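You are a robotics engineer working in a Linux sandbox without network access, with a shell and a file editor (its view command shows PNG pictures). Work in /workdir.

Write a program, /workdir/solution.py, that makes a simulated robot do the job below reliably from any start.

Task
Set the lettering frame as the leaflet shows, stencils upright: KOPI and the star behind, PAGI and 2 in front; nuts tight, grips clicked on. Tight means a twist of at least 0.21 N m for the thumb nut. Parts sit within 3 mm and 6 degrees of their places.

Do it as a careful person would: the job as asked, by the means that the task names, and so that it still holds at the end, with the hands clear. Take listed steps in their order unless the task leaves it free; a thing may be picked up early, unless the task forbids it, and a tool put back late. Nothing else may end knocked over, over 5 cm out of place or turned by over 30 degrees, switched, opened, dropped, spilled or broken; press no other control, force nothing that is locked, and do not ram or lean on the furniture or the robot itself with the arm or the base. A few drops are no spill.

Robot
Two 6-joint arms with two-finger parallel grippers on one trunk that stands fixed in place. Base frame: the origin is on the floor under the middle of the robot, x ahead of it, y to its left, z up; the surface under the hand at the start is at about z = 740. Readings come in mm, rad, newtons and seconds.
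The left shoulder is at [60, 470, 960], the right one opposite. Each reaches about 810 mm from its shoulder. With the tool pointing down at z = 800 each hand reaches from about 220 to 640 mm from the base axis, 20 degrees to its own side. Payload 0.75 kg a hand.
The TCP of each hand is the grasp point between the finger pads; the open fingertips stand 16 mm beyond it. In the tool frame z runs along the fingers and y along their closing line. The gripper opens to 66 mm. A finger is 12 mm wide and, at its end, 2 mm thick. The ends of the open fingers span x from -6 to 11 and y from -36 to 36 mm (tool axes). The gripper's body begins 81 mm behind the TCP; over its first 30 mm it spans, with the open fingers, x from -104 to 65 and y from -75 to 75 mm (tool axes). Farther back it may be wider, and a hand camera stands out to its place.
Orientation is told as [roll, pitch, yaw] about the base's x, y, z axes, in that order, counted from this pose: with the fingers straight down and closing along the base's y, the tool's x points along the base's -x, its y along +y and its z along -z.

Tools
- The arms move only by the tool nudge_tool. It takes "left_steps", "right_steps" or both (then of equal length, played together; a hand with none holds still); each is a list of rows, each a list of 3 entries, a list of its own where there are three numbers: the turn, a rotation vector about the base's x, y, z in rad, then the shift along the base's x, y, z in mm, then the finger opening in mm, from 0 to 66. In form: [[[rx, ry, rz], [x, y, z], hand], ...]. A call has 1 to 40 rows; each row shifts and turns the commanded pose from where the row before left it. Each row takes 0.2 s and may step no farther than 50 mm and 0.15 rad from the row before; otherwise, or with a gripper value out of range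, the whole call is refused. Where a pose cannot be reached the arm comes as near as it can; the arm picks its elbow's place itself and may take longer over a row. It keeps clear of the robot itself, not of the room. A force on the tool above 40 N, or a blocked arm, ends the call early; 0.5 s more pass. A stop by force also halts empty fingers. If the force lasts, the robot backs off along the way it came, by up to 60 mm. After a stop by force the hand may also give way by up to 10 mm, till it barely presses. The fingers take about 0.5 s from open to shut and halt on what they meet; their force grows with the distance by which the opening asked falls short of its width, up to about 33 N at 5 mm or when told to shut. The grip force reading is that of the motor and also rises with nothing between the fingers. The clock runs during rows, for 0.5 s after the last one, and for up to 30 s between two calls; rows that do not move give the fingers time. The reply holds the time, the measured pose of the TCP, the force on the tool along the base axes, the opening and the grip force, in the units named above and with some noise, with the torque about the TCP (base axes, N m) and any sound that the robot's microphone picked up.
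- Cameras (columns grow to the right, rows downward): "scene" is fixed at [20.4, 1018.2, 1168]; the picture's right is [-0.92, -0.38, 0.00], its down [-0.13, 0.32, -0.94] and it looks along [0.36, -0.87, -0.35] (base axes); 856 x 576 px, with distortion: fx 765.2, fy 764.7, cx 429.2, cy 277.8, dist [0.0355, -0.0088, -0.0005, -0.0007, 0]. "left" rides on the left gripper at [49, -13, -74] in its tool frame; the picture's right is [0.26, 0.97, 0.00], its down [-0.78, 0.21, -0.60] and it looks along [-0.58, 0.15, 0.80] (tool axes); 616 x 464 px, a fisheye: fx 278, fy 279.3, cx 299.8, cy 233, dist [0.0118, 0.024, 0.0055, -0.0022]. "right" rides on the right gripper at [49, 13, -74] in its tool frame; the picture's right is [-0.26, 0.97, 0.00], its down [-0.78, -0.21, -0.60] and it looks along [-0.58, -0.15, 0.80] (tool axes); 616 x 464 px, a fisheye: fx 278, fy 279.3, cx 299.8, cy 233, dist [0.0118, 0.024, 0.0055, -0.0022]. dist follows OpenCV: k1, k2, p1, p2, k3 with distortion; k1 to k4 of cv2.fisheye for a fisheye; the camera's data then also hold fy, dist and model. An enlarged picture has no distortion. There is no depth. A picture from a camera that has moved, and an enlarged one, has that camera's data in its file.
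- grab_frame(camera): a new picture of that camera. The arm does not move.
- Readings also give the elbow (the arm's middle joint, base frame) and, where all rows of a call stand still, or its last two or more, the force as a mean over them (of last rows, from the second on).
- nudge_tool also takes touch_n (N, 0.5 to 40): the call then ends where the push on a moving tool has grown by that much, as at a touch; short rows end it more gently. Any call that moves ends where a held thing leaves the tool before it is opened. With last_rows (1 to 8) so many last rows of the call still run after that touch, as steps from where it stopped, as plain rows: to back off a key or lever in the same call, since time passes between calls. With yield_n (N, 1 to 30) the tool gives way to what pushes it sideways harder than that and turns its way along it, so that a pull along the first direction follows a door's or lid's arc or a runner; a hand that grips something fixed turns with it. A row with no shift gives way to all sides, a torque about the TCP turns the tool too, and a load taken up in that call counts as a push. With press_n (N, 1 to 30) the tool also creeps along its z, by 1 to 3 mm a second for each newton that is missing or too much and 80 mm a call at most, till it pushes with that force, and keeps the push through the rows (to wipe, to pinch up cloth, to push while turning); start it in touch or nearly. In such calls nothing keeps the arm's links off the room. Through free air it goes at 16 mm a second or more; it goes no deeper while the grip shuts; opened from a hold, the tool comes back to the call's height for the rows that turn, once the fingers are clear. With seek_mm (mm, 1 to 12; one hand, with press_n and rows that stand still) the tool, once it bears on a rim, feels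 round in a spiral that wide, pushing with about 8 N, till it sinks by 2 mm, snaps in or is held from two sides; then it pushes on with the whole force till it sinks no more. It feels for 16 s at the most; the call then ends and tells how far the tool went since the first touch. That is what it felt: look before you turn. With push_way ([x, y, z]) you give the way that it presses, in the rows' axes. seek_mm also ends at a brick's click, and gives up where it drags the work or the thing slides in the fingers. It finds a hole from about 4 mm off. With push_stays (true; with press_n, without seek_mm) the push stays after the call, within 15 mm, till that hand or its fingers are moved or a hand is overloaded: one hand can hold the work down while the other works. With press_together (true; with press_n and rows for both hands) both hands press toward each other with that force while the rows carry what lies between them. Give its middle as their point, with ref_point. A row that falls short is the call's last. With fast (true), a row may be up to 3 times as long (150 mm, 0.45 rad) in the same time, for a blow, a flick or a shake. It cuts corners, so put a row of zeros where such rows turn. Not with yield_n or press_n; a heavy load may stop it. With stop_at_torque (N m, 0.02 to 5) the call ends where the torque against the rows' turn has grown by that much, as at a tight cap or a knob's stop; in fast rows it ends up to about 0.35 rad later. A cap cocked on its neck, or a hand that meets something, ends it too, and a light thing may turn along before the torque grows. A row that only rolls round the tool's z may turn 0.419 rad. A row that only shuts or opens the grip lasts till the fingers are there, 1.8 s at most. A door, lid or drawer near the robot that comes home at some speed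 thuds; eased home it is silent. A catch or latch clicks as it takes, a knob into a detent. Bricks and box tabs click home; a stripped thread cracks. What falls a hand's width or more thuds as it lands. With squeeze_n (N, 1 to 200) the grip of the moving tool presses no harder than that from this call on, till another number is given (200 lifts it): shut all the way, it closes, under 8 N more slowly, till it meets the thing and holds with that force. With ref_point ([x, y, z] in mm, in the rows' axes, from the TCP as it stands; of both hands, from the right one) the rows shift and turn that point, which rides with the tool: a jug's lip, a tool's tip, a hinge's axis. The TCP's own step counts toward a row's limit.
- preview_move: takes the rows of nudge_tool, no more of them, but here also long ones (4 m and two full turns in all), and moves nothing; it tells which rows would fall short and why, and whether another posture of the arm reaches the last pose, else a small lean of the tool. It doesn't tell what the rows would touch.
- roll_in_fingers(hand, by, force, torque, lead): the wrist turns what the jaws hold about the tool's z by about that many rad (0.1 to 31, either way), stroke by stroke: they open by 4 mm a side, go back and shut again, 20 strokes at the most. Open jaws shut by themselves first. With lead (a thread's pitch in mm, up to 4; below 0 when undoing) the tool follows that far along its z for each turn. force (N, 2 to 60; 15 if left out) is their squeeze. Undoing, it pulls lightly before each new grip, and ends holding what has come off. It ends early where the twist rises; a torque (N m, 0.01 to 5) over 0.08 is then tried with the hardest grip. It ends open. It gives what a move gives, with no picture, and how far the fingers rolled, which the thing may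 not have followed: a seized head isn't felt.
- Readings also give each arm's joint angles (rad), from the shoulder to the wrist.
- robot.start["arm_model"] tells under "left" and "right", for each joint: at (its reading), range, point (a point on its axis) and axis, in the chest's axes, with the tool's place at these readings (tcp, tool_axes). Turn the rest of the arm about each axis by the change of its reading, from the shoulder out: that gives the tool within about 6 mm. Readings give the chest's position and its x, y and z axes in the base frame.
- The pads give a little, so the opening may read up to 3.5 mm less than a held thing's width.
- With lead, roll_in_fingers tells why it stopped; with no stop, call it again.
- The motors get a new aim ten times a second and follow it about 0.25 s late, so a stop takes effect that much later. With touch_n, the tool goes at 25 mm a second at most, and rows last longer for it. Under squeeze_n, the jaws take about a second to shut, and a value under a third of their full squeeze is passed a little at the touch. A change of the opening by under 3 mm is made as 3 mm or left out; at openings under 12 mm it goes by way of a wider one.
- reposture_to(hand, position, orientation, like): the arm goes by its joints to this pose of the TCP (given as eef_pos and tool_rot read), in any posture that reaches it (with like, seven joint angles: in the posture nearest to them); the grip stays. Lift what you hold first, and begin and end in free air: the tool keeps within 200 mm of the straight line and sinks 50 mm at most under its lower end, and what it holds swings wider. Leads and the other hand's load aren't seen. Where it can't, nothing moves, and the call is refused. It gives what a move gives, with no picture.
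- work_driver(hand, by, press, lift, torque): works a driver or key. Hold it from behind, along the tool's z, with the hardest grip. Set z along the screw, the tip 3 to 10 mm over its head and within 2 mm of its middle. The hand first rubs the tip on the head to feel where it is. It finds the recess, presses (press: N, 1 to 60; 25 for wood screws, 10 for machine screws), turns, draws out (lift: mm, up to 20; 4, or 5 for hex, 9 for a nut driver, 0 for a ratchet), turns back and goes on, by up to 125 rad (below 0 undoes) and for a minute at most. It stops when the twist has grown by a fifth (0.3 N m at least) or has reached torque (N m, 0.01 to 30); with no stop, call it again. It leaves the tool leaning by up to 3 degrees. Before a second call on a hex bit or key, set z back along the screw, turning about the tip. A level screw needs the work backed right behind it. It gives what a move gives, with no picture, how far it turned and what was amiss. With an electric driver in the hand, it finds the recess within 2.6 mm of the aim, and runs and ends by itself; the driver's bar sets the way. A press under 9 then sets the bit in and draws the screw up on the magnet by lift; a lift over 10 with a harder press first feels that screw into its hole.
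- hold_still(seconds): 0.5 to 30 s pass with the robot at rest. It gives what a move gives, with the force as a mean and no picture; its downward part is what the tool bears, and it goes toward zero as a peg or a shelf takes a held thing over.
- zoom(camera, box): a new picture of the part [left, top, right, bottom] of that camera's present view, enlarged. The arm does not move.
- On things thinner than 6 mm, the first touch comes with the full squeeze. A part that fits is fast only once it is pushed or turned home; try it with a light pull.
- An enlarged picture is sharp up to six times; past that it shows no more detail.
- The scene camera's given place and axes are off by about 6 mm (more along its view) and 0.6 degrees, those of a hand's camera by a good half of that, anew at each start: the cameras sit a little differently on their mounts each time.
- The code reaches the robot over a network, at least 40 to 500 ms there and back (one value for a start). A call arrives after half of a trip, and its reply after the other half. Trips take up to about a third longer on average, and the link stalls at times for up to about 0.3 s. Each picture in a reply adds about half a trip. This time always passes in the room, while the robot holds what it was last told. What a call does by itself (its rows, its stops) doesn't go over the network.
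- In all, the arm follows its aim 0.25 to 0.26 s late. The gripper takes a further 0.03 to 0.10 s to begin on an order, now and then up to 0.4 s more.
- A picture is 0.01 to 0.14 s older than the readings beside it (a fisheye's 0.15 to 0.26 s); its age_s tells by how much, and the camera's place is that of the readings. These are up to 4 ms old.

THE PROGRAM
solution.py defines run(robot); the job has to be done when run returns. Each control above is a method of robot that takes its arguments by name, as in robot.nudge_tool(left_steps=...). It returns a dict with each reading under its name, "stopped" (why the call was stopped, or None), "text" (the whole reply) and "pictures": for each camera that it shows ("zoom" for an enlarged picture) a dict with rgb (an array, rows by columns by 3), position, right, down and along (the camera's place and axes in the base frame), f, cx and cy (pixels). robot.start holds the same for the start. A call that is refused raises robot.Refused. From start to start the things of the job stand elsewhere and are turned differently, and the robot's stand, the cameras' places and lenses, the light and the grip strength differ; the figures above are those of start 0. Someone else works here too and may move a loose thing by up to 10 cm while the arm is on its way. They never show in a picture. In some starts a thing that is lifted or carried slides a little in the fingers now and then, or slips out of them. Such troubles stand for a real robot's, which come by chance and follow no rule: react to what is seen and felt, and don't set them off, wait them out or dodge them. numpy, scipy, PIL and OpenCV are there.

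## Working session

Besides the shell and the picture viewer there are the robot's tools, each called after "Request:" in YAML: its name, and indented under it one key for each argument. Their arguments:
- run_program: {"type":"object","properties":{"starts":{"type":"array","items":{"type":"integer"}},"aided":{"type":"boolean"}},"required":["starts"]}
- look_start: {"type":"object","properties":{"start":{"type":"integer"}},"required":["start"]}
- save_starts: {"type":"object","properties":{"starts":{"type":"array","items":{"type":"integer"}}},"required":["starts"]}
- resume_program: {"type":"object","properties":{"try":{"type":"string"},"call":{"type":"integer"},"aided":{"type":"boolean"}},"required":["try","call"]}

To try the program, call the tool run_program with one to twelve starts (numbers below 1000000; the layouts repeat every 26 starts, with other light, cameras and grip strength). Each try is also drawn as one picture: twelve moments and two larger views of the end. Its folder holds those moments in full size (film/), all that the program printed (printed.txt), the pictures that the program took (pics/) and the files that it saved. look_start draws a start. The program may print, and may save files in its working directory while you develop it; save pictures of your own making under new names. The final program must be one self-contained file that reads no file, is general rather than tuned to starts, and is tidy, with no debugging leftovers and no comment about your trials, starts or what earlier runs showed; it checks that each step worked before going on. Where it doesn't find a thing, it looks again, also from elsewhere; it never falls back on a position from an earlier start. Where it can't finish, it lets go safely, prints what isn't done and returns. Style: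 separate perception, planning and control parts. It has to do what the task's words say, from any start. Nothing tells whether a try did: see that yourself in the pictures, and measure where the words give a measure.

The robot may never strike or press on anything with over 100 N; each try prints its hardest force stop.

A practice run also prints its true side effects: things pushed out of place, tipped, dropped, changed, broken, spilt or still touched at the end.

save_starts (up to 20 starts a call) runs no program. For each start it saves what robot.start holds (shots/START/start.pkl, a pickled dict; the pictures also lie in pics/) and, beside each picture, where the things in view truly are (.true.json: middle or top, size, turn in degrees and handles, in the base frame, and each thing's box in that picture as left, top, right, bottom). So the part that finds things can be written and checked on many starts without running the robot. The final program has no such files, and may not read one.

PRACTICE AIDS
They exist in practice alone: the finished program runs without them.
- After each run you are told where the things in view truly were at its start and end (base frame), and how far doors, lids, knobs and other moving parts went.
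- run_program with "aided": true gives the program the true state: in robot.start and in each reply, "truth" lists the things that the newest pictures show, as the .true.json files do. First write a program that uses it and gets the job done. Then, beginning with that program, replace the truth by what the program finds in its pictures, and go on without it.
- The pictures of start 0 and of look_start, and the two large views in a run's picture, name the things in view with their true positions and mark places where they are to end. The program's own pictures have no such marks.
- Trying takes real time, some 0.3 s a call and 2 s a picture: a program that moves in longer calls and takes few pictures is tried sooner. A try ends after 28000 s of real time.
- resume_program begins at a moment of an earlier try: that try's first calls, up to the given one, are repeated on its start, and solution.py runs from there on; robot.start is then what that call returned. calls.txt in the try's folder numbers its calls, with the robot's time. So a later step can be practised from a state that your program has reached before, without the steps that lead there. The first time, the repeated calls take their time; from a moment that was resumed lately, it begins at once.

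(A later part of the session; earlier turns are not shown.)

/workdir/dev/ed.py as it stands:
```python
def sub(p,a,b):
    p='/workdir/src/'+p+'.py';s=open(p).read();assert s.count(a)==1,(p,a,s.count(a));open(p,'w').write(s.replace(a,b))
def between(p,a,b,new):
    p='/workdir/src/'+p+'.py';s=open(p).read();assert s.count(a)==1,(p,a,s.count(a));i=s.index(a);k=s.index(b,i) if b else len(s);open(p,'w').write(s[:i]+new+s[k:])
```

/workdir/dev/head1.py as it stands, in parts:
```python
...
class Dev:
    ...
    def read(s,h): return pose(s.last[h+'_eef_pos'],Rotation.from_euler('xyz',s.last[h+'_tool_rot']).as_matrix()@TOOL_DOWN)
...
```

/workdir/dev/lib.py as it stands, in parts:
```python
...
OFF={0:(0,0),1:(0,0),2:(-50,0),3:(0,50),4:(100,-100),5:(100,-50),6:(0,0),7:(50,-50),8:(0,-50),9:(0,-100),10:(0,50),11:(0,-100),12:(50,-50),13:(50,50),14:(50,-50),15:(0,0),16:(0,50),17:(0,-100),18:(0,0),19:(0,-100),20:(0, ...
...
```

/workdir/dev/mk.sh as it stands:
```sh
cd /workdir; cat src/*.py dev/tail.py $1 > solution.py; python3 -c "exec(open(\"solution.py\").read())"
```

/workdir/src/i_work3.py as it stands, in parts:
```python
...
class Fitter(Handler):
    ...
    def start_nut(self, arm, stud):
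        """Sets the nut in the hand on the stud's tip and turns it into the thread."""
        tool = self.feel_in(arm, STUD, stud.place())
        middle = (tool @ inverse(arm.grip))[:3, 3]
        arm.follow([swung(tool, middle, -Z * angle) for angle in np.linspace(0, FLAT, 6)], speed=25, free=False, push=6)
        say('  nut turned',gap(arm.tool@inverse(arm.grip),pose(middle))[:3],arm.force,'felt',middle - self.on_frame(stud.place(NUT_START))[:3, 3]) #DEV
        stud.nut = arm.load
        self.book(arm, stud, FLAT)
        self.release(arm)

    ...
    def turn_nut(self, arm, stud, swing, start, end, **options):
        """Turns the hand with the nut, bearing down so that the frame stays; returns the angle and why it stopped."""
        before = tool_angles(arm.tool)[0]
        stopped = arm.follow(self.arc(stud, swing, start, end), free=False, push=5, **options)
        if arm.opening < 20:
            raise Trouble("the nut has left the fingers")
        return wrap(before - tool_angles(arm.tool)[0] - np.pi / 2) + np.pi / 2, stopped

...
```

```bash
cd /workdir && cat src/i_work.py; cat dev/resurvey.py; cat src/z_dev.py
```

```text
# =====================================================================================
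# Control: looking
# =====================================================================================

ROWS = {ROW_X: "KOPI*", -ROW_X: "PAGI2"}
STOCK = {STENCIL: list("".join(ROWS.values()) + "R7"), PLATE: ["plate"], KNOB: ["grip"] * 2, NUT: ["nut"] * 4}
# What each hand looks at in a survey, in the bench's axes: the frame from so far and this way, then the bench.
FRAME_LOOKS = {"left": [((0, 0), 230, (0.5, -0.3, -1)), ((-30, 60), 170, (0.8, -0.8, -1))],
               "right": [((-40, -60), 250, (0.4, 0.5, -1)), ((-50, -120), 170, (0.8, 0.8, -1))]}
BENCH_LOOKS = {"left": [(-170, -20), (-170, 130), (-170, 290), (-10, 320)],
               "right": [(-170, -110), (-150, -270), (-150, -390), (-30, -330), (80, -270), (80, -390)]}
SURVEY_SHIFTS = ((0, 0), (45, 45), (30, -45))


class Observer:
    """The robot's two hands at the bench, moving about to keep the scene up to date."""

    def __init__(self, robot):
        self.link, start = Link(robot), robot.start
        chains = {side: Kinematics(start["arm_model"][side], np.array(start["chest position"])) for side in HANDS}
        mounts = {side: inverse(self.link.pose(side)) @ View(start["pictures"][side]).told for side in HANDS}
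        self.calibration, self.scene = Calibration(chains, mounts), Scene()
        self.sight = Sight(self.calibration, self.scene)
        self.arms = {side: Arm(self.link, self.calibration, side) for side in HANDS}
        self.last_seen = {}      # by name: where a part that is missing from the scene should be looked for
        self.origin = np.eye(4)  # where the frame stood at first, or where someone else has put it
        self.busy = self.arms["left"]

    def reach(self, arm):
        return Reach(self.calibration, arm.side)

    @property
    def reaches(self):
        return [self.reach(arm) for arm in self.arms.values()]

    def on_frame(self, place):
        return self.scene.frame.T @ place

    def put_frame(self, T):
        """The frame has been slid to about this pose."""
        self.calibration.put_frame(T, 3, 1.5 * DEG)
        self.scene.put_frame(self.calibration.frame)

    def miss(self, part, place):
        """How far a part is from a place on the frame, in the frame's axes."""
        return gap(inverse(self.scene.frame.T) @ part.T, place)

    def ground(self):
        """A function that gives the height of what loose parts may lie on."""
        with self.scene.without(*self.scene.loose):
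            heights = height_map(self.scene.bodies)
        heights = cv2.morphologyEx(heights, cv2.MORPH_OPEN, np.ones((3, 3)))
        top = BOARD_Z + (FRAME_TOP if not self.scene.fitted else PLATE_Z + 5)
        return lambda points: np.minimum(heights[map_cells(points)], top)

    def travel(self, arm, tool, opening=None, headroom=14):
        """Takes a hand, and what it holds, to a pose over everything on the way; the other hand makes room."""
        for other in self.arms.values():
            if other is not arm:
                self.park(other)
        self.busy = arm
        self.glide(arm, tool, opening, headroom)

    def glide(self, arm, tool, opening, headroom):
        points = np.vstack(hand_skin(max(arm.asked, arm.opening, opening or 0)))
        if arm.load:
            points = np.r_[points, apply(inverse(arm.grip), PART_SKINS[arm.load.shape])]
        if arm.follow(route(arm.chain, Room(self.scene), arm.tool, tool, points, headroom), opening):
            raise Trouble("the hand was stopped on its way")

    def park(self, arm):
        home = self.calibration.stance @ pose((300, arm.chain.shoulder[1] * 0.9, 960), tool_axes(0))
        if norm(arm.tool[:3, 3] - home[:3, 3]) > 40:
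            self.glide(arm, home, OPEN, 40)

    def picture(self, arm):
        """A new view from a hand's camera, placed against the bench."""
        view = self.sight.view(self.link.picture(arm.side), arm.side, arm.opening, arm.load, arm.grip)
        if not arm.load and arm.opening > 45:
            self.sight.fit_mount(view)
        if arm.side in self.sight.calibrated:
            self.sight.localise(view)
        else:
            self.sight.find_frame(view)
        logview(self,view) #DEV
        return view

    def close_up(self, arm, view, points):
        """An enlarged view of these points, from where a view was just taken."""
        return self.sight.enlarged(self.link.zoom(arm.side, view.project(points)), view)

    def look(self, arm, point, distance, direction=-Z, yaw=None, headroom=14):
        """A list with a view of a point; empty if this hand can't get one."""
        mount = self.calibration.mount(arm.side)
        tool = lookout(self.reach(arm), Room(self.scene), mount, point, distance, direction, yaw)
        if tool is None:
            return []
        self.travel(arm, tool, OPEN, headroom)
        return [self.picture(arm)]

    def look_at(self, point, distance, slant=0.0, headroom=14):
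        """The same from whichever hand is handy; the slant tips the view away from that hand's shoulder."""
        for arm in sorted(self.arms.values(), key=lambda arm: norm(arm.chain.shoulder - point) - 120 * (arm is self.busy)):
            views = self.look(arm, point, distance, slant * unit((point - arm.chain.shoulder) * (1, 1, 0)) - Z, None, headroom)
            if views:
                return views
        return []

    def inspect(self, place, distance=120):
        """Views of a place on the frame, which may have slid since it was last seen."""
        for shift, angle, farther in ((2, 0.7, 0), (8, 3, 60), (25, 8, 130)):
            self.calibration.loosen_frame(shift, angle * DEG)
            views = self.look_at(self.on_frame(place)[:3, 3], distance + farther, 0.9, 14 + shift)
            if views and views[0].placed:
                return views
        before = self.scene.frame.T
        for offset in (0 * Y, 80 * Y, -80 * Y):
            if any(map(self.sight.follow_frame, self.look_at(before[:3, 3] + offset, 330, 0.5, 60))):
                if not self.scene.clamped and norm(gap(self.scene.frame.T, before)[:3]) > 30:
                    self.origin = self.scene.frame.T @ inverse(before) @ self.origin
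                return self.look_at(self.on_frame(place)[:3, 3], distance, 0.9, 30)
        raise Trouble("the frame is not where it was")

    def find_frame(self):
        """Finds the frame in the first picture of the left hand, or else from elsewhere."""
        start = self.link.robot.start
        views = [self.sight.view(start["pictures"][side], side, start[side + "_opening"]) for side in HANDS]
        for view in views:
            self.sight.fit_mount(view)
        self.sight.find_frame(views[0])
        for x, y in ((500, 160), (460, 20), (540, 300), (580, 100)):
            if not self.sight.calibrated:
                self.look(self.arms["left"], np.array([x, y, BOARD_Z]), 300, (0.5, 0, -1), None, 100)
        if not self.sight.calibrated:
            raise Trouble("the frame was not found")
        self.origin = self.scene.bench.T
        self.scene.kept_free = [Body(STAND, self.calibration.stance), Body(SURROUNDS, self.scene.bench.T)]

    def survey(self, shift=(0, 0)):
        """Looks over the whole bench."""
        views = []
        for side, arm in self.arms.items():
            for place, distance, direction in FRAME_LOOKS[side]:
                views += self.look(arm, apply(self.scene.frame.T, (*np.add(place, shift), 8)), distance, direction, None, 50)
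            for place in BENCH_LOOKS[side]:
                views += self.look(arm, apply(self.scene.bench.T, (*np.add(place, shift), 8)), 200, -Z, 0, 50)
        self.scene.kept_free[0].T = self.calibration.stance
        views = [view for view in views if view.side in self.sight.calibrated]
        for view in views:
            self.sight.localise(view, learn=False)
        self.take_stock(views)

    def refit(self, part, views, firm=True, guesses=()):
        """Fits a part to new views, from its pose or from the guesses; True if they show it there.

        If firm, its height and tilt are trusted.
        """
        probes = [Body(part.shape, T) for T in guesses or [part.T]]
        tilt = 0.7 * DEG if firm and abs(part.T[2, 2]) > 0.995 else 5 * DEG
        information = spread((4, 4, 0.8 if firm else 2.5), (tilt, tilt, 5 * DEG))
        with self.scene.without(part):
            merits = [refit(probe, views, self.scene, information, starts=4) for probe in probes]
        part.merit=max(merits) #DEV
        if max(merits) > 0.5:
            part.T = probes[np.argmax(merits)].T
        return max(merits) > 0.5

    def lose(self, part):
        self.last_seen[part.name] = part.at
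        self.scene.fitted.pop(part, None)
        if part in self.scene.parts:
            self.scene.parts.remove(part)

    def missing(self, shape):
        names = list(STOCK[shape])
        for part in self.scene.parts + [arm.load for arm in self.arms.values() if arm.load]:
            if part.name in names:
                names.remove(part.name)
        return names

    def take_stock(self, views):
        """Drops the loose parts that the views show to be gone, and adds those that the scene lacks."""
        scene = self.scene
        for part in scene.loose:
            near = [view for view in nearest_views(views, part.at, scene, 3) if norm(view.at - part.at) < 280]
            if sum(len(Outline(view, part, scene.bodies)) for view in near) > 25 and not self.refit(part, near):
                say('  gone',part.name,part.at,round(part.merit,2)) #DEV
                self.lose(part)
        ground = self.ground()
        for shape in STOCK:
            names = self.missing(shape)
            if not names:
                continue
            found = (find_plate(views, scene, ground) if shape is PLATE
                     else find_parts(shape, len(names), views, scene, ground))
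            if shape is STENCIL and found:
                name_stencils(found, names, views, scene)
            for part in found:
                part.name = part.name or names[0]
            say('  found',[(p.name,p.at.round().astype(int).tolist(),int(tilt_of(p.T)/DEG)) for p in found],'of',names) #DEV

    def find(self, name):
        """The loose parts of this name; where one has been lost, the hands look for it first."""
        def known():
            return [part for part in self.scene.loose if part.name == name]

        def lost():
            return any(name in self.missing(shape) for shape in STOCK)

        if lost() and name in self.last_seen:
            views, centre = [], self.last_seen.pop(name) * (1, 1, 0) + Z * (BOARD_Z + 8)
            for offset in (0 * X, -70 * X + 50 * Y, -70 * X - 50 * Y, 60 * X - 60 * Y, 60 * X + 60 * Y):
                views += self.look_at(centre + offset, 190, 0, 30)
                if len(views) > 1:
                    self.take_stock(views)
                if not lost():
                    break
            if lost():
                self.survey()
        for shift in SURVEY_SHIFTS:
            if not known():
                self.survey(shift)
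        if not known():
            raise Trouble(f"no part '{name}' was found")
        return known()
exec(open('/workdir/dev/lib.py').read())
class PicRobot(FakeRobot):
    def grab_frame(s,camera): return {'pictures':{camera:s.next}}
def first_survey(S,run='031',fresh=False):
    st=pickle.load(open(f'/workdir/shots/{S}/start.pkl','rb'));L,P=runviews(f'{run}_start{S}')
    r=PicRobot(st);j=Job(r);j.find_frame();V=[];seen_right=False
    for d,p in zip(L['V'],P):
        if d['side']=='left' and seen_right or len(V)>=14 or d['load']: break
        if d['opening']<64: break
        seen_right|=d['side']=='right';r.next=load(p);V.append(j.picture(j.arms[d['side']]))
    V=[v for v in V if v.side in j.sight.calibrated]
    for v in V: j.sight.localise(v,learn=False)
    return j,V
def truths(S):
    T={}
    for c in ['scene','left','right']:
        for t in json.load(open(f'/workdir/shots/{S}/pics/000_{c}.true.json'))['things']: T[(t['name'],tuple(t['centre']))]=t
    return list(T.values())
if __name__=='__main__':
  for S in sys.argv[1:]:
    t0=time.process_time();j,V=first_survey(int(S));t1=time.process_time();LOGF.clear();SAID.clear();j.take_stock(V)
    print('==',S,len(V),[int(v.placed) for v in V],'time %.0f %.0f'%(t1-t0,time.process_time()-t1),'frame',j.scene.frame.at[:2]-np.add((501,160),OFF[int(S)%26]))
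    for e in LOGF:
        if e[0] is PLATE: print('  plate %.2f'%e[1],e[2].at.round());continue
        n={STENCIL:'st',NUT:'nut',KNOB:'knob'}[e[0]]
        if n=='st' and e[3]>0.62: continue
        print('  ',n,e[1].round(),'hint %.2f merit %.2f'%e[2:4],*( (e[4].at.round(),int(tilt_of(e[4].T)/DEG)) if e[4] else ()),'*' if e[4] in j.scene.parts else '',len(e[5]))
    print('  missing',sum((j.missing(s) for s in STOCK),[]),'truth',[(t['name'],t['centre']) for t in truths(S) if 'nut' in t['name'] or 'grip' in t['name']])
def say(*a): #DEV
    with np.printoptions(precision=1,suppress=True,linewidth=200): SAID.append(' '.join(str(x) for x in a)) #DEV
def angs(T): return (tool_angles(T)/DEG).round().astype(int) #DEV
SAID=[];VLOG=[] #DEV
def logview(j,v): #DEV
    d={k:getattr(v,k,None) for k in ('T','told','side','opening','grip','placed','share','count','step','reading','chi')};d.update(load=v.load and v.load.name,frame=j.scene.frame.T.copy(),bench=j.scene.bench.T.copy(),carried=[b.T for b in v.carried],t=j.link.readings['time'],parts=[(b.name,b.T.copy()) for b in j.scene.parts],clamped=j.scene.frame.shape is not FRAME);VLOG.append(d) #DEV
    if not v.placed and v.count>25 or v.chi>25: say('  [%d]'%(len(VLOG)-1),v.side,'ok' if v.placed else 'NOT PLACED',round(v.share,2),v.count,round(v.chi),v.step[:3],v.step[3:6]/DEG) #DEV
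```

```bash
cd /workdir && python3 - <<'E'
exec(open('dev/ed.py').read())
sub('i_work3','free=False, push=6)','free=False, push=3.5)')
sub('i_work3','free=False, push=5, **options)','free=False, push=3, **options)')
E
sh dev/mk.sh dev/full.py; cat src/d_find.py; (python3 dev/resurvey.py 28 33 39 46 > dev/r1.txt 2>&1 & python3 dev/resurvey.py 36 31 35 51 > dev/r2.txt 2>&1; wait); grep -E "==|missing|Error" dev/r1.txt dev/r2.txt | cut -c1-150
```

```text
# =====================================================================================
# Perception: finding things
# =====================================================================================

VIEW_PLAY = spread(0.7, 0.4 * DEG)


def level_grid(xs, ys, z, cell):
    """Points on a level; rows run along x, columns along y."""
    x, y = np.meshgrid(*(np.arange(first, last + 1e-6 * cell, cell) for first, last in (xs, ys)), indexing="ij")
    return np.dstack([x, y, np.full(x.shape, float(z))])


def seen_at(view, points, bodies=()):
    """How the picture looks at these points, and which of them it shows."""
    shown = view.visible(points.reshape(-1, 3), bodies).reshape(points.shape[:-1])
    return view.sample(view.looks, view.project(points)), shown


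def detail(values, shown, reach):
    """The values less their local mean; zero where nothing is shown."""
    weight = shown.astype(np.float32)
    mean = cv2.GaussianBlur(values * weight[..., None], (0, 0), reach)
    return (values - mean / (cv2.GaussianBlur(weight, (0, 0), reach)[..., None] + 1e-3)) * weight[..., None]


def best_places(scores, count, apart):
    """Indices of the highest peaks; the last two axes are places."""
    scores, found = scores.copy(), []
    for _ in range(count):
        index = np.unravel_index(scores.argmax(), scores.shape)
        found.append((scores[index], index))
        i, j = index[-2:]
        scores[..., max(i - apart, 0):i + apart + 1, max(j - apart, 0):j + apart + 1] = -np.inf
    return found


def flat_guesses(views, shape, level, xs, ys, yaws, count, contrast=0.5, cell=3.0):
    """Poses (x, y, yaw) at which a flat shape, seen from above on the board, best matches the pictures' hues."""
    grid = level_grid(xs, ys, level, cell)
    total, weight = np.zeros(grid.shape[:2] + (2,), np.float32), np.zeros(grid.shape[:2], np.float32)
    for view in views:
        looks, shown = seen_at(view, grid)
        total += np.clip(detail(looks[..., 1:], shown, 30 / cell), -contrast, contrast)
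        weight += shown
    hues = total / np.maximum(weight, 1)[..., None]
    half = cell * np.ceil(shape.radius / cell + 3)
    patch = level_grid((-half, half), (-half, half), 0, cell)
    scores = []
    for yaw in yaws:
        eye = Z * 1e4
        paint = cast([Body(shape, flat_pose(0, 0, 0, yaw))], eye, unit(patch.reshape(-1, 3) - eye))[1]
        model = LOOKS[np.where(paint == UNKNOWN, BOARD, paint), 1:].reshape(patch.shape[:2] + (2,))
        near = ndimage.binary_dilation((paint != UNKNOWN).reshape(patch.shape[:2]), iterations=int(15 / cell))
        model = np.clip(detail(model.astype(np.float32), near, 30 / cell), -0.5, 0.5)
        scores.append(sum(cv2.filter2D(hues[..., k], -1, model[..., k], borderType=cv2.BORDER_CONSTANT)
                          for k in range(2)) / (model ** 2).sum())
    return [np.r_[grid[i, j, :2], yaws[k]] for _, (k, i, j) in best_places(np.array(scores), count, int(30 / cell))]


def colour_cast(view, scene):
    """How the light and the camera shift the looks in this view, judged by the board."""
    points = apply(scene.bench.T, level_grid(BOARD_X, BOARD_Y, 0, 12)).reshape(-1, 3)
    looks, shown = seen_at(view, points, scene.bodies)
    weights = 1 / np.linalg.norm(points[shown] - view.at, axis=1) ** 2
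    if shown.sum() < 20:
        return np.zeros(3)
    return np.quantile(looks[shown], 0.5, axis=0, weights=weights, method="inverted_cdf") - LOOKS[BOARD]


def ramp(values, low, high):
    return np.clip((values - low) / (high - low), 0, 1)


def closed(image, radius):
    """The image with its dark spots up to this radius filled in."""
    disc = cv2.getStructuringElement(cv2.MORPH_ELLIPSE, (2 * int(radius) + 1,) * 2)
    return cv2.morphologyEx(image.astype(np.float32), cv2.MORPH_CLOSE, disc)


def telltale(shape, looks, shown, cell):
    """For looks on a level grid: how surely each shows the colour that marks this kind of part."""
    light, red_blue, red_green = np.moveaxis(looks, -1, 0)
    if shape is KNOB:
        return ramp(red_green, 0.42, 0.7)
    if shape is STENCIL:
        return ramp(-red_blue, 0.35, 0.6)
    around = closed(np.where(shown, light, 0), 26 / cell)
    return ramp(around - light, 0.15, 0.45) * ramp(np.abs(red_blue), 0.25, 0.12) * ramp(np.abs(red_green), 0.11, 0.05)


def hint_map(shape, views, scene, heights, cell=3.0):
    """Points just over the known surfaces, and how much the views tell of an unknown part at each."""
    grid = apply(scene.bench.T, level_grid((TABLE_EDGE - 25, BOARD_X[1] + 15), np.multiply(BOARD_Y, 1.04), 0, cell))
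    ground = heights(grid.reshape(-1, 3)).reshape(grid.shape[:2])
    grid[..., 2] = np.maximum(ground + {STENCIL: 3.3, NUT: 10, KNOB: 14}[shape], BOARD_Z)
    total, weight = np.zeros(grid.shape[:2]), np.full(grid.shape[:2], 0.15)
    for view in views:
        rays = unit(grid - view.at).reshape(-1, 3)
        depth, paint, owner = cast(scene.bodies + view.hand, view.at, rays)
        pixels = view.project(grid)
        explained = (paint == FINGER) | (paint == RED) | (paint == BLACK) | (paint == BLUE)
        shown = view.inside(pixels) & ~ndimage.binary_dilation(explained.reshape(grid.shape[:2]), iterations=2)
        worth = shown * (rays[:, 2] ** 2).reshape(shown.shape) * ramp(np.linalg.norm(grid - view.at, axis=-1), 520, 250)
        total += worth * telltale(shape, view.sample(view.looks, pixels) - colour_cast(view, scene), shown, cell)
        weight += worth
    return grid, total / weight


def axis_turns(rings, spins):
    """Rotations that tip z by each ring's angle toward so many headings, after each spin about z."""
    return [turn(Z * 2 * np.pi * k / count) @ turn(Y * tip * DEG) @ turn(Z * spin * DEG)
            for tip, count in rings for k in range(count) for spin in spins]


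# The ways in which a part may lie, the usual ones first.
POSTURES = {
    STENCIL: [axis_turns([(0, 1)], range(0, 180, 15)),
              axis_turns([(20, 6), (180, 1)], range(0, 180, 22)) + axis_turns([(90, 16)], (0, 90))],
    NUT: [axis_turns([(0, 1), (180, 1)], (0, 15, 30)),
          axis_turns([(22, 8), (50, 12), (130, 12), (158, 8)], (0, 22.5)) + axis_turns([(90, 16)], (0,))],
    KNOB: [axis_turns([(0, 1), (180, 1), (55, 12), (83, 16), (110, 12)], (0,))],
    PLATE: [axis_turns([(0, 1)], (0,))]}


def nearest_views(views, point, scene, count):
    """The views that show the surroundings of a point best; newer ones count for more."""
    ring = point + 16 * np.array([X, Y, -X, -Y, Z, 2 * X, 2 * Y, -2 * X, -2 * Y])
    worth = [view.visible(ring, scene.fixtures, 12).mean() ** 2 / norm(point - view.at) for view in views]
    order = np.argsort(worth)[::-1][:count]
    return [views[k] for k in order if worth[k] > 0.25 * worth[order[0]] and worth[k] > 0]


def lowest_gap(shape, T, heights):
    """How far a part at this pose floats over what is under it."""
    points = apply(T, PART_SKINS[shape])
    return float(np.sort(points[:, 2] - heights(points))[1])


def refit(body, views, scene, information, reaches=(7, 4, 2.5), behind=UNKNOWN, starts=0):
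    """Fits a body to the views, from its pose and, unless that fits very well, from so many others around it.

    Several views may turn a little against each other. Returns the best fit's merit from 0 to 1.
    """
    def fit_from(T):
        body.T, probes = T, [copy.copy(view) for view in views]
        things = [body] + probes[1:]
        outlines, _ = fit([(probe, body) for probe in probes], things, expected, held, scene.bodies, reaches,
                          limit=250, behind=behind)
        step = np.concatenate([gap(thing.T, T) for thing, T in zip(things, expected)])
        body.outlines = outlines #DEV
        return merit_of(outlines, tolerance) - 0.001 * (step @ held @ step), body.T

    expected = [body.T] + [view.T for view in views[1:]]
    held = block_diag(information, *[VIEW_PLAY] * len(views[1:]))
    magnification = max(view.focal[0] / norm(view.at - apply(body.T, body.shape.middle)) for view in views)
    tolerance = 1.8 if body.shape is PLATE else np.clip(0.47 * magnification, 0.9, 2.5)
    fits = [fit_from(body.T)]
    if starts and fits[0][0] < 0.8:
        fits += map(fit_from, promising_poses(Body(body.shape, expected[0]), views, scene.bodies, information, behind, starts))
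    merit, body.T = max(fits, key=lambda result: result[0])
    return merit


def rim_centre(seed, views, cell=1.5):
    """The middle of the pale rim of a stencil near the seed, at the seed's level."""
    grid = level_grid((-66, 66), (-66, 66), 0, cell)
    ridges, weight = 0, 0.3
    for view in views:
        looks, shown = seen_at(view, seed + grid)
        pale = looks[..., 0] - np.abs(looks[..., 1] - np.median(looks[..., 1]) + 0.3)
        ridges, weight = ridges + shown * ramp(pale + closed(-pale, 5 / cell), 0.05, 0.3), weight + shown
    scores = 0
    for yaw in np.arange(0, 180, 10) * DEG:
        outside = (np.abs(grid[20:-20, 20:-20] @ turn(Z * yaw))[..., :2] - (23.75, 17.75)).max(-1)
        ring = (np.abs(outside) < 2.5).astype(np.float32)
        scores = np.maximum(scores, cv2.filter2D((ridges / weight).astype(np.float32), -1, ring / ring.sum()))
    scores *= np.linalg.norm(grid, axis=-1) < 32
    return seed + grid[np.unravel_index(scores.argmax(), scores.shape)]


def search_pose(shape, seed, views, scene, heights):
    """The likeliest pose of a part near the seed, and its merit from 0 to 1."""
    shifts = level_grid((-10, 10), (-10, 10), 0, 2.5).reshape(-1, 3)
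    levels = np.unique(np.quantile(heights(seed + shifts * shape.radius / 12), (0.25, 0.85), method="nearest").round())
    seeds = [rim_centre(np.r_[seed[:2], level + 16], views) if shape is STENCIL else seed for level in levels]
    best, merit = None, 0
    for group, rotations in enumerate(POSTURES[shape]):
        trials = []
        for rotation, (level, seed) in itertools.product(rotations, zip(levels, seeds)):
            body = Body(shape, pose((*seed[:2], level - (shape.corners @ rotation[2]).min()), rotation))
            outlines = [o for o in (Outline(view, body, scene.bodies, 50) for view in views) if len(o)]
            if outlines:
                scores = sum(edge_scores([o], o.view.project(apply(body.T, o.local) + shifts[:, None]), 3) * len(o)
                             for o in outlines) / (sum(map(len, outlines)) + 10)
                trials.append((scores.max(), moved(body.T, shifts[scores.argmax()])))
        for _, T in sorted(trials, key=lambda trial: -trial[0])[:12 if group or shape is KNOB else 4]:
            body = Body(shape, T)
            worth = refit(body, views, scene, spread(6, 20 * DEG), (6, 5, 4, 2.5))
            worth -= min(0.05 * max(abs(lowest_gap(shape, body.T, heights)) - 1.5, 0), 0.25)
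            if worth > merit:
                best, merit = body, worth
            if merit > 0.8:
                break
        if merit > 0.72:
            break
    return best, merit


def is_plausible(body, views, scene):
    """Whether a body is apart from the known parts; a nut, whose colour tells little, must show more than one edge."""
    core = body.at + 5 * np.array([X, Y, -X, -Y])
    outlines = [Outline(view, body, scene.bodies) for view in views]
    return (height_map(scene.parts)[map_cells(core)].max() < body.at[2]
            and all(norm(body.at - part.at) > 0.8 * body.shape.radius for part in scene.parts if part.shape is body.shape)
            and (body.shape is not NUT or any(len(o) > 10 and norm(o.normals.mean(0)) < 0.85 for o in outlines)))


def levelled(T):
    """The pose with its z axis turned upright."""
    axis = np.cross(T[:3, 2], Z)
    return moved(T, np.r_[0, 0, 0, unit(axis) * tilt_of(T)])


def grounded(body, view, heights):
    """The pose of a body that lies about on level ground, once it is moved along the line of sight to touch it."""
    T = levelled(body.T) if tilt_of(body.T) < 6 * DEG else body.T
    air, ray = lowest_gap(body.shape, T, heights), unit(body.at - view.at)
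    if abs(air) > 5 or ray[2] > -0.4 or np.ptp(heights(apply(T, PART_SKINS[body.shape]))) > 1:
        return body.T
    return moved(T, -ray * air / ray[2])


def find_parts(shape, count, views, scene, heights, cell=3.0):
    """Adds to the scene up to so many parts of this shape that the views show and the scene lacks."""
    grid, hints = hint_map(shape, views, scene, heights, cell)
    hints = cv2.GaussianBlur(hints, (0, 0), (10 if shape is STENCIL else 7) / cell)
    found = []
    for _ in range(count + 6):
        seed = grid[np.unravel_index(hints.argmax(), hints.shape)]
        if len(found) == count or hints.max() < (0.008 if shape is STENCIL else 0.25):
            break
        near = nearest_views(views, seed, scene, 4)
        body, merit = search_pose(shape, seed, near, scene, heights)
        LOGF.append((shape,seed,hints.max(),merit,body,near)) #DEV
        hints[np.linalg.norm((grid - seed)[..., :2], axis=-1) < 16] = 0
        on_frame = body and heights(body.at[None])[0] > BOARD_Z + 3
        if merit > (0.68 if on_frame and shape is not STENCIL else 0.56) and is_plausible(body, near, scene):
            body.T = grounded(body, near[0], heights)
            found.append(body)
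            scene.parts.append(body)
            hints[np.linalg.norm((grid - body.at)[..., :2], axis=-1) < 1.1 * shape.radius] = 0
    return found
LOGF=[] #DEV


def find_plate(views, scene, heights):
    """Adds the clamp plate to the scene if the views show it lying about flat, on the board or on the frame."""
    corners = apply(scene.bench.T, BENCH.solids[0].corners)
    xs, ys = np.c_[corners.min(0) - 60, corners.max(0) + 60][:2]
    shifts = level_grid((-12, 12), (-30, 30), 0, 2.0).reshape(-1, 3)
    best, most = [], 0.6
    for level in (13, PLATE_Z + 2, STUD_TOP + 3):
        guesses = [flat_pose(x, y, BOARD_Z + level, yaw) for x, y, yaw in
                   flat_guesses(views, PLATE, BOARD_Z + level + 4, xs, ys, np.arange(0, 180, 5) * DEG, 12, 0.08)]
        for T in [T for T in guesses if lowest_gap(PLATE, T, heights) > -3][:5]:
            plate, near = Body(PLATE, T), nearest_views(views, T[:3, 3], scene, 5)
            for _ in range(2):
                outlines = [o for o in (Outline(view, plate, scene.bodies, 150) for view in near) if len(o)]
                if sum(map(len, outlines)) > 100 and most < 0.75:
                    scores = sum(edge_scores([o], o.view.project(apply(plate.T, o.local + shifts[:, None])), 3) * len(o)
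                                 for o in outlines)
                    plate.T = plate.T @ pose(shifts[scores.argmax()])
                    merit = refit(plate, near, scene, spread((8, 8, 4), 3 * DEG), (9, 6, 4, 2.5))
                    LOGF.append((PLATE,merit,copy.copy(plate))) #DEV
                    if merit > most and lowest_gap(PLATE, plate.T, heights) > -5:
                        best, most = [copy.copy(plate)], merit
        if best:
            break
    scene.parts += best
    return best


def floor_picture(body, views):
    """A stencil's floor as the views show it: 1 in the sign, 0 beside it; and how well each cell was seen."""
    points = apply(body.T, level_grid((18, -18), (13.5, -13.5), -5, -1.5))
    total, weight = 0, np.full(points.shape[:2], 1e-6)
    for view in views:
        shown = ndimage.binary_erosion(view.visible(points.reshape(-1, 3), [Body(STENCIL_WALLS, body.T)])
                                       .reshape(weight.shape), border_value=1)
        if shown.sum() > 60:
            red = view.sample(view.colour, view.project(points))[..., 0]
            bright = np.maximum(ndimage.maximum_filter(red * shown, 5), 0.6 * np.quantile(red[shown], 0.92))
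            worth = shown * (150 / norm(view.at - body.at)) ** 4 * (unit(view.at - body.at) @ body.T[:3, 2]) ** 2
            total, weight = total + worth * ramp(red / bright, 0.35, 0.85), weight + worth
    return total / weight, np.minimum(weight / 0.03, 1)


def sign_misfits(body, views):
    """How badly each of the signs fits a stencil, as its axes stand and turned half round."""
    picture, weight = floor_picture(body, views)
    nudges = list(itertools.product((-1, 0, 1), repeat=2))
    return np.array([[min((weight * (picture - np.roll(GLYPHS[sign][::way, ::way], nudge, (0, 1))) ** 2).sum()
                          for nudge in nudges) for way in (1, -1)] for sign in SIGNS])


def other_reading(stencil, view):
    """The sign and the turn of its top, if a close view clearly shows others than an upright stencil is taken to have."""
    misfits = sign_misfits(stencil, [view])
    own = misfits[SIGNS.index(stencil.name)]
    say('  sign',stencil.name,own,SIGNS[misfits.min(1).argmin()],np.sort(misfits.ravel())[:3]) #DEV
    if stencil.T[2, 2] < 0.9 or (own.min() if stencil.name in "IO" else own[0]) < 1.5 * misfits.min() + 5:
        return None
    sign, way = np.unravel_index(misfits.argmin(), misfits.shape)
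    return SIGNS[sign], way * np.pi


def name_stencils(stencils, names, views, scene):
    """Gives each stencil one of the names, and turns its axes so that x points to the top of its sign."""
    misfits = np.array([sign_misfits(s, nearest_views(views, s.at, scene, 4)) for s in stencils])
    misfits = misfits[:, [SIGNS.index(name) for name in names]]
    for row, column in zip(*linear_sum_assignment(misfits.min(2))):
        stencil = stencils[row]
        stencil.name = names[column]
        if abs(yaw_of(stencil.T)) > np.pi / 2 if stencil.name in "IO" else misfits[row, column].argmin():
            stencil.T = stencil.T @ flat_pose(0, 0, 0, np.pi)
dev/r1.txt:== 28 14 [1, 1, 1, 1, 1, 1, 1, 1, 1, 1, 1, 1, 1, 1] time 5 15 frame [-2.96 10.02]
dev/r1.txt:  missing [] truth [('thumb nut', [321.0, 196.0, 760.0]), ('thumb nut', [312.0, 319.0, 760.0]), ('thumb nut', [302.0, 99.0, 760.0]), ('thum
dev/r1.txt:== 33 14 [1, 1, 1, 1, 1, 0, 1, 1, 1, 1, 1, 1, 1, 1] time 5 20 frame [-15.95   0.03]
dev/r1.txt:  missing [] truth [('thumb nut', [418.0, 242.0, 760.0]), ('thumb nut', [344.0, 65.0, 751.0]), ('thumb nut', [421.0, 105.0, 760.0]), ('thum
dev/r1.txt:== 39 14 [1, 1, 1, 1, 0, 0, 1, 1, 1, 0, 0, 1, 1, 0] time 5 35 frame [ 2.09 -3.98]
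dev/r1.txt:  missing [] truth [('thumb nut', [421.0, 271.0, 760.0]), ('thumb nut', [343.0, 233.0, 750.0]), ('thumb nut', [339.0, 189.0, 754.0]), ('thu
dev/r1.txt:== 46 14 [1, 1, 1, 1, 1, 1, 1, 1, 1, 1, 1, 0, 1, 1] time 6 19 frame [13.07  2.  ]
dev/r1.txt:  missing [] truth [('thumb nut', [345.0, 149.0, 760.0]), ('thumb nut', [291.0, 320.0, 754.0]), ('thumb nut', [297.0, 266.0, 753.0]), ('thu
dev/r2.txt:== 36 14 [1, 1, 1, 1, 1, 1, 1, 1, 1, 1, 1, 1, 1, 0] time 5 22 frame [-4.92 14.  ]
dev/r2.txt:  missing [] truth [('thumb nut', [282.0, 305.0, 754.0]), ('thumb nut', [359.0, 264.0, 760.0]), ('thumb nut', [288.0, 234.0, 754.0]), ('thu
dev/r2.txt:== 31 14 [1, 1, 1, 1, 0, 0, 1, 1, 1, 1, 0, 1, 1, 0] time 5 27 frame [ 9. 12.]
dev/r2.txt:  missing [] truth [('thumb nut', [453.0, 210.0, 760.0]), ('thumb nut', [468.0, 128.0, 760.0]), ('thumb nut', [440.0, 14.0, 760.0]), ('thum
dev/r2.txt:== 35 14 [1, 1, 1, 1, 0, 0, 1, 1, 1, 1, 1, 1, 1, 1] time 5 19 frame [19.11 -6.98]
dev/r2.txt:  missing [] truth [('thumb nut', [290.0, -37.0, 754.0]), ('thumb nut', [360.0, 103.0, 760.0]), ('thumb nut', [353.0, 28.0, 760.0]), ('thum
dev/r2.txt:== 51 14 [1, 1, 1, 1, 1, 0, 1, 1, 1, 0, 0, 1, 1, 0] time 6 31 frame [-12.85  -1.01]
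dev/r2.txt:  missing [] truth [('thumb nut', [383.0, 154.0, 760.0]), ('thumb nut', [401.0, 202.0, 760.0]), ('thumb nut', [345.0, 297.0, 752.0]), ('thu
```

```bash
cd /workdir && grep -hE "==|\*|missing" dev/r1.txt dev/r2.txt | sed -e "s/'thumb nut'/n/g; s/\.0//g" | grep -v "^   st" | cut -c1-200 | awk '/==/{print $2} /\*/{sub(/.*merit/,""); printf "%s;", $0} /missing/{print ""; print}'
```

```text
28
 0.87 [278. -10. 765.] 84 * 3; 0.76 [223. 402. 754.] 80 * 3; 0.88 [318. 205. 760.] 0 * 4; 0.85 [281.  51. 760.] 0 * 3; 0.89 [299. 109. 760.] 0 * 4; 0.85 [309. 329. 760.] 0 * 3;
  missing [] truth [(n, [321, 196, 760]), (n, [312, 319, 760]), (n, [302, 99, 760]), (n, [284, 41, 760]), ('lifting grip', [226, 391, 753])]
33
 0.83 [372. -31. 765.] 83 * 3; 0.81 [298. 202. 760.] 179 * 4; 0.80 [333.  47. 752.] 18 * 3; 0.82 [361. 146. 760.] 0 * 4; 0.82 [391. 229. 760.] 0 * 3; 0.86 [406.  93. 760.] 0 * 4;
  missing [] truth [(n, [418, 242, 760]), (n, [344, 65, 751]), (n, [421, 105, 760]), (n, [381, 161, 760]), ('lifting grip', [323, 222, 760])]
39
 0.80 [380. 411. 766.] 87 * 3; 0.58 [375.   8. 766.] 81 * 3; 0.77 [344. 229. 750.] 17 * 4; 0.83 [359.  67. 761.] 1 * 3; 0.78 [341. 185. 754.] 90 * 4; 0.82 [424. 267. 761.] 3 * 4;
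  missing [] truth [(n, [421, 271, 760]), (n, [343, 233, 750]), (n, [339, 189, 754]), (n, [358, 71, 760]), ('lifting grip', [378, 415, 765])]
46
 0.86 [290. 385. 758.] 109 * 4; 0.84 [314.  54. 753.] 83 * 4; 0.84 [364. 137. 760.] 0 * 4; 0.84 [294. 304. 754.] 89 * 4; 0.77 [368.  18. 760.] 0 * 4; 0.81 [305. 250. 752.] 47 * 3;
  missing [] truth [(n, [345, 149, 760]), (n, [291, 320, 754]), (n, [297, 266, 753]), (n, [339, 31, 760]), ('lifting grip', [294, 401, 758])]
36
 0.88 [366.  64. 765.] 82 * 4; 0.85 [305. 408. 765.] 81 * 3; 0.83 [277. 319. 754.] 88 * 4; 0.83 [283. 247. 754.] 90 * 4; 0.81 [284.  82. 754.] 89 * 2; 0.82 [354. 278. 760.] 0 * 4;
  missing [] truth [(n, [282, 305, 754]), (n, [359, 264, 760]), (n, [288, 234, 754]), (n, [289, 68, 754]), ('lifting grip', [310, 394, 765])]
31
 0.77 [432. -36. 769.] 79 * 1; 0.84 [443. 277. 765.] 83 * 4; 0.78 [461. 223. 760.] 0 * 4; 0.81 [414. 157. 760.] 1 * 3; 0.85 [477. 139. 760.] 0 * 4; 0.86 [449.  26. 760.] 0 * 4;
  missing [] truth [(n, [453, 210, 760]), (n, [468, 128, 760]), (n, [440, 14, 760]), (n, [407, 144, 760]), ('lifting grip', [434, 264, 765])]
35
 0.87 [ 361. -112.  765.] 83 * 4; 0.80 [365. 255. 765.] 85 * 4; 0.83 [372.  21. 760.] 0 * 4; 0.83 [351. 150. 760.] 0 * 4; 0.84 [309. -43. 754.] 90 * 2; 0.83 [379.  96. 760.] 0 * 4;
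  missing [] truth [(n, [290, -37, 754]), (n, [360, 103, 760]), (n, [353, 28, 760]), (n, [332, 157, 760]), ('lifting grip', [346, 260, 765])]
51
 0.79 [396.  89. 765.] 83 * 4; 0.88 [422. 354. 766.] 79 * 4; 0.72 [331.  88. 752.] 34 * 2; 0.78 [332. 297. 752.] 41 * 4; 0.80 [388. 200. 760.] 0 * 4; 0.80 [370. 151. 760.] 0 * 4;
  missing [] truth [(n, [383, 154, 760]), (n, [401, 202, 760]), (n, [345, 297, 752]), (n, [345, 89, 751]), ('lifting grip', [434, 354, 765])]
```

Request:
run_program:
  starts: [39,31,33]

```text
start 39: the program ran to its end; ended at 2439 s after 1555 calls; force stops 0; side effects: none; picture: runs/033_start39/film.png
truly, at the start (base frame, mm): letter k stencil middle [563.0, -112.0, 760.0], turned -90.0 degrees; letter o stencil middle [397.0, -184.0, 760.0], turned -90.0 degrees; letter p stencil middle [630.0, -28.0, 760.0], turned -23.0 degrees; letter i stencil middle [480.0, -112.0, 760.0], turned -90.0 degrees; star stencil middle [646.0, -184.0, 760.0], turned -90.0 degrees; letter p stencil middle [397.0, -40.0, 760.0], turned -90.0 degrees; letter a stencil middle [480.0, -184.0, 760.0], turned -90.0 degrees; letter g stencil middle [646.0, -112.0, 760.0], turned -90.0 degrees; letter i stencil middle [563.0, -40.0, 760.0], turned -90.0 degrees; number two stencil middle [397.0, -112.0, 760.0], turned -90.0 degrees; clamp plate middle [521.0, 535.0, 765.0], turned 0.0 degrees; thumb nut middle [421.0, 271.0, 760.0], turned -118.0 degrees; thumb nut middle [343.0, 233.0, 750.0], turned -103.0 degrees; thumb nut middle [339.0, 189.0, 754.0], turned 83.0 degrees; thumb nut middle [358.0, 71.0, 760.0], turned -64.0 degrees; lifting grip middle [378.0, 415.0, 765.0], turned 88.0 degrees
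truly, at the end (base frame, mm): letter k stencil middle [584.0, 305.0, 766.0], turned -88.0 degrees; letter o stencil middle [586.0, 261.0, 766.0], turned -88.0 degrees; letter p stencil middle [507.0, 302.0, 766.0], turned -88.0 degrees; letter i stencil middle [589.0, 172.0, 766.0], turned -88.0 degrees; star stencil middle [590.0, 127.0, 766.0], turned -88.0 degrees; letter p stencil middle [587.0, 216.0, 766.0], turned -88.0 degrees; letter a stencil middle [509.0, 258.0, 766.0], turned -88.0 degrees; letter g stencil middle [509.0, 214.0, 766.0], turned -88.0 degrees; letter i stencil middle [511.0, 170.0, 766.0], turned -88.0 degrees; number two stencil middle [512.0, 125.0, 766.0], turned -89.0 degrees; clamp plate middle [548.0, 215.0, 779.0], turned 92.0 degrees; thumb nut middle [479.0, 345.0, 792.0], turned 13.0 degrees; thumb nut middle [618.0, 84.0, 792.0], turned 41.0 degrees; thumb nut middle [486.0, 81.0, 792.0], turned 151.0 degrees; thumb nut middle [611.0, 348.0, 792.0], turned -101.0 degrees; lifting grip middle [544.0, 386.0, 782.0], turned 83.0 degrees
OK troubles 4 bugs 0 MB 568

start 31: the program ran to its end; ended at 2853 s after 1738 calls; force stops 0; side effects: none; picture: runs/033_start31/film.png
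truly, at the start (base frame, mm): letter k stencil middle [613.0, -212.0, 760.0], turned -90.0 degrees; letter o stencil middle [451.0, -299.0, 760.0], turned -115.0 degrees; letter p stencil middle [696.0, -140.0, 760.0], turned -90.0 degrees; letter i stencil middle [530.0, -212.0, 760.0], turned -90.0 degrees; star stencil middle [696.0, -284.0, 760.0], turned -90.0 degrees; letter p stencil middle [447.0, -140.0, 760.0], turned -90.0 degrees; letter a stencil middle [530.0, -284.0, 760.0], turned -90.0 degrees; letter g stencil middle [696.0, -212.0, 760.0], turned -90.0 degrees; letter i stencil middle [613.0, -140.0, 760.0], turned -90.0 degrees; number two stencil middle [447.0, -212.0, 760.0], turned -90.0 degrees; clamp plate middle [571.0, 435.0, 765.0], turned 0.0 degrees; thumb nut middle [453.0, 210.0, 760.0], turned -90.0 degrees; thumb nut middle [468.0, 128.0, 760.0], turned 38.0 degrees; thumb nut middle [440.0, 14.0, 760.0], turned -66.0 degrees; thumb nut middle [407.0, 144.0, 760.0], turned -83.0 degrees; lifting grip middle [434.0, 264.0, 765.0], turned -61.0 degrees
truly, at the end (base frame, mm): letter k stencil middle [618.0, 181.0, 766.0], turned -93.0 degrees; letter o stencil middle [616.0, 137.0, 766.0], turned -92.0 degrees; letter p stencil middle [540.0, 185.0, 766.0], turned -93.0 degrees; letter i stencil middle [612.0, 47.0, 766.0], turned -93.0 degrees; star stencil middle [609.0, 3.0, 766.0], turned -93.0 degrees; letter p stencil middle [613.0, 92.0, 766.0], turned -93.0 degrees; letter a stencil middle [538.0, 141.0, 766.0], turned -93.0 degrees; letter g stencil middle [536.0, 96.0, 766.0], turned -93.0 degrees; letter i stencil middle [533.0, 52.0, 766.0], turned -93.0 degrees; number two stencil middle [531.0, 8.0, 766.0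], turned -93.0 degrees; clamp plate middle [575.0, 95.0, 779.0], turned 87.0 degrees; thumb nut middle [503.0, -35.0, 792.0], turned 143.0 degrees; thumb nut middle [647.0, 223.0, 792.0], turned -23.0 degrees; thumb nut middle [634.0, -41.0, 792.0], turned 37.0 degrees; thumb nut middle [516.0, 229.0, 792.0], turned -174.0 degrees; lifting grip middle [583.0, 266.0, 782.0], turned -50.0 degrees
OK troubles 10 bugs 0 MB 553

start 33: the program ran to its end; ended at 2827 s after 1795 calls; force stops 0; side effects: none; picture: runs/033_start33/film.png
truly, at the start (base frame, mm): letter k stencil middle [563.0, -212.0, 760.0], turned -90.0 degrees; letter o stencil middle [397.0, -284.0, 760.0], turned -90.0 degrees; letter p stencil middle [646.0, -140.0, 760.0], turned -90.0 degrees; letter i stencil middle [474.0, -228.0, 760.0], turned 90.0 degrees; star stencil middle [658.0, -302.0, 760.0], turned -167.0 degrees; letter p stencil middle [397.0, -140.0, 760.0], turned -90.0 degrees; letter a stencil middle [480.0, -284.0, 760.0], turned -90.0 degrees; letter g stencil middle [646.0, -212.0, 760.0], turned -90.0 degrees; letter i stencil middle [563.0, -140.0, 760.0], turned -90.0 degrees; number two stencil middle [397.0, -212.0, 760.0], turned -90.0 degrees; clamp plate middle [521.0, 435.0, 765.0], turned 0.0 degrees; thumb nut middle [418.0, 242.0, 760.0], turned 95.0 degrees; thumb nut middle [344.0, 65.0, 751.0], turned 17.0 degrees; thumb nut middle [421.0, 105.0, 760.0], turned 39.0 degrees; thumb nut middle [381.0, 161.0, 760.0], turned -49.0 degrees; lifting grip middle [323.0, 222.0, 760.0], turned -154.0 degrees
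truly, at the end (base frame, mm): letter k stencil middle [586.0, 197.0, 766.0], turned -93.0 degrees; letter o stencil middle [584.0, 152.0, 766.0], turned -93.0 degrees; letter p stencil middle [509.0, 200.0, 766.0], turned -93.0 degrees; letter i stencil middle [579.0, 63.0, 766.0], turned 87.0 degrees; star stencil middle [576.0, 19.0, 766.0], turned -93.0 degrees; letter p stencil middle [581.0, 107.0, 766.0], turned -93.0 degrees; letter a stencil middle [506.0, 156.0, 766.0], turned -93.0 degrees; letter g stencil middle [504.0, 111.0, 766.0], turned -93.0 degrees; letter i stencil middle [502.0, 68.0, 766.0], turned -93.0 degrees; number two stencil middle [499.0, 24.0, 766.0], turned -93.0 degrees; clamp plate middle [542.0, 110.0, 779.0], turned 87.0 degrees; thumb nut middle [470.0, -19.0, 792.0], turned 6.0 degrees; thumb nut middle [615.0, 238.0, 792.0], turned 110.0 degrees; thumb nut middle [483.0, 245.0, 792.0], turned -4.0 degrees; thumb nut middle [601.0, -25.0, 792.0], turned -102.0 degrees; lifting grip middle [533.0, -62.0, 782.0], turned 176.0 degrees
OK troubles 5 bugs 0 MB 534
```

```bash
cd /workdir; for s in 39 31 33; do echo == $s; grep -E "TROUBLE|TIGHTENED|heard|DONE|stopped|FELL|BLOCK" runs/033_start$s/said.txt | cut -c1-130 | paste -sd'|' | sed 's/  */ /g'; done; python3 -c "
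exec(open('dev/lib.py').read())
for s in (39,31,33): print(s,np.add((501,160),OFF[s%26]))"
```

```text
== 39
DONE finding the frame and the parts|DONE bringing the frame within reach|TROUBLE set_stencil the stencil has not sunk into its pocket t 247.5|DONE the back row|TROUBLE set_stencil the stencil was misread t 522.0|TROUBLE set_stencil the stencil has not sunk into its pocket t 677.8|DONE the front row|DONE the clamp plate|DONE the nuts| TIGHTENED 0.40 by 142 slips 1 t 1905.2| TIGHTENED 0.34 by 100 slips 1 t 1974.2| TIGHTENED 0.34 by 85 slips 1 t 2022.1| TIGHTENED 0.32 by 110 slips 1 t 2080.3| TIGHTENED 0.41 by 3 slips 1 t 2103.8| TIGHTENED 0.38 by 50 slips 1 t 2140.7| TIGHTENED 0.33 by 17 slips 1 t 2171.0| TIGHTENED 0.33 by 6 slips 1 t 2190.3| TIGHTENED 0.41 by 3 slips 1 t 2212.6| TIGHTENED 0.34 by 9 slips 1 t 2236.8| TIGHTENED 0.35 by 1 slips 1 t 2253.9| TIGHTENED 0.35 by 1 slips 1 t 2269.4|DONE tightening the nuts| ['heard: snap'] t 2317.8|TROUBLE set_grip the grip does not click on t 2359.3| ['heard: snap'] t 2430.7|DONE the grips|DONE putting the frame back
== 31
DONE finding the frame and the parts|DONE bringing the frame within reach|TROUBLE set_stencil the frame is not where it was t 354.0|DONE the back row|TROUBLE set_stencil the stencil has not sunk into its pocket t 645.4|TROUBLE set_stencil the stencil has not sunk into its pocket t 807.5|TROUBLE set_stencil the stencil has not sunk into its pocket t 828.8|DONE the front row|DONE the clamp plate| FELL SHORT [ 2.6 -6.4 0. 0.4 0.1 40.5]|TROUBLE set_nut the part is not where it was t 1371.3|DONE the nuts| TIGHTENED 0.36 by 209 slips 1 t 2206.0| TIGHTENED 0.36 by 101 slips 1 t 2279.0| TIGHTENED 0.35 by 110 slips 1 t 2322.3| TIGHTENED 0.37 by 129 slips 1 t 2376.8| TIGHTENED 0.33 by 8 slips 2 t 2411.8| TIGHTENED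 0.35 by 36 slips 1 t 2444.6| TIGHTENED 0.38 by 5 slips 1 t 2464.0| TIGHTENED 0.33 by 2 slips 1 t 2484.2| TIGHTENED 0.32 by 2 slips 1 t 2499.5| TIGHTENED 0.33 by 2 slips 1 t 2520.2| TIGHTENED 0.34 by 2 slips 1 t 2538.2| TIGHTENED 0.36 by 5 slips 1 t 2563.2|DONE tightening the nuts| ['heard: snap'] t 2595.2|TROUBLE set_grip the grip is not on its pin t 2601.6| stopped: stopped in row 15 (left hand): the held thing left the tool; the commanded pose is now the measured one|TROUBLE set_grip the hand was stopped on its way t 2619.4| BLOCKED [ 1. 5.1 15.3 0.9 -1. 0.1]|TROUBLE set_grip the hand was stopped t 2653.6| ['heard: snap'] t 2702.2|DONE the grips|TROUBLE slide_frame the frame does not follow the hand t 2777.4|TROUBLE slide_frame the frame does not follow the hand t 2847.1|DONE putting the frame back
== 33
DONE finding the frame and the parts|DONE bringing the frame within reach|DONE the back row|TROUBLE set_stencil the part is not where it was t 477.6|TROUBLE set_stencil the stencil has not sunk into its pocket t 515.2|DONE the front row|DONE the clamp plate|DONE the nuts| TIGHTENED 0.29 by 150 slips 4 t 1995.6| TIGHTENED 0.35 by 88 slips 1 t 2072.4| TIGHTENED 0.36 by 108 slips 1 t 2125.5| TIGHTENED 0.36 by 117 slips 1 t 2198.0| TIGHTENED 0.38 by 2 slips 1 t 2215.1| TIGHTENED 0.36 by 54 slips 1 t 2255.7| TIGHTENED 0.33 by 5 slips 1 t 2277.0| TIGHTENED 0.36 by 2 slips 1 t 2297.1| TIGHTENED 0.33 by 2 slips 1 t 2310.8| TIGHTENED 0.32 by 5 slips 1 t 2334.0| TIGHTENED 0.34 by 2 slips 1 t 2356.0| TIGHTENED 0.39 by 5 slips 1 t 2381.8|DONE tightening the nuts|TROUBLE set_grip the part is not where it was put t 2445.8|TROUBLE set_grip the grip is not on its pin t 2506.6|TROUBLE set_grip the part is not where it was put t 2589.5| ['heard: snap'] t 2697.7| ['heard: snap'] t 2763.7|DONE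 the grips|DONE putting the frame back
39 [551 210]
31 [601 110]
33 [551 110]
```

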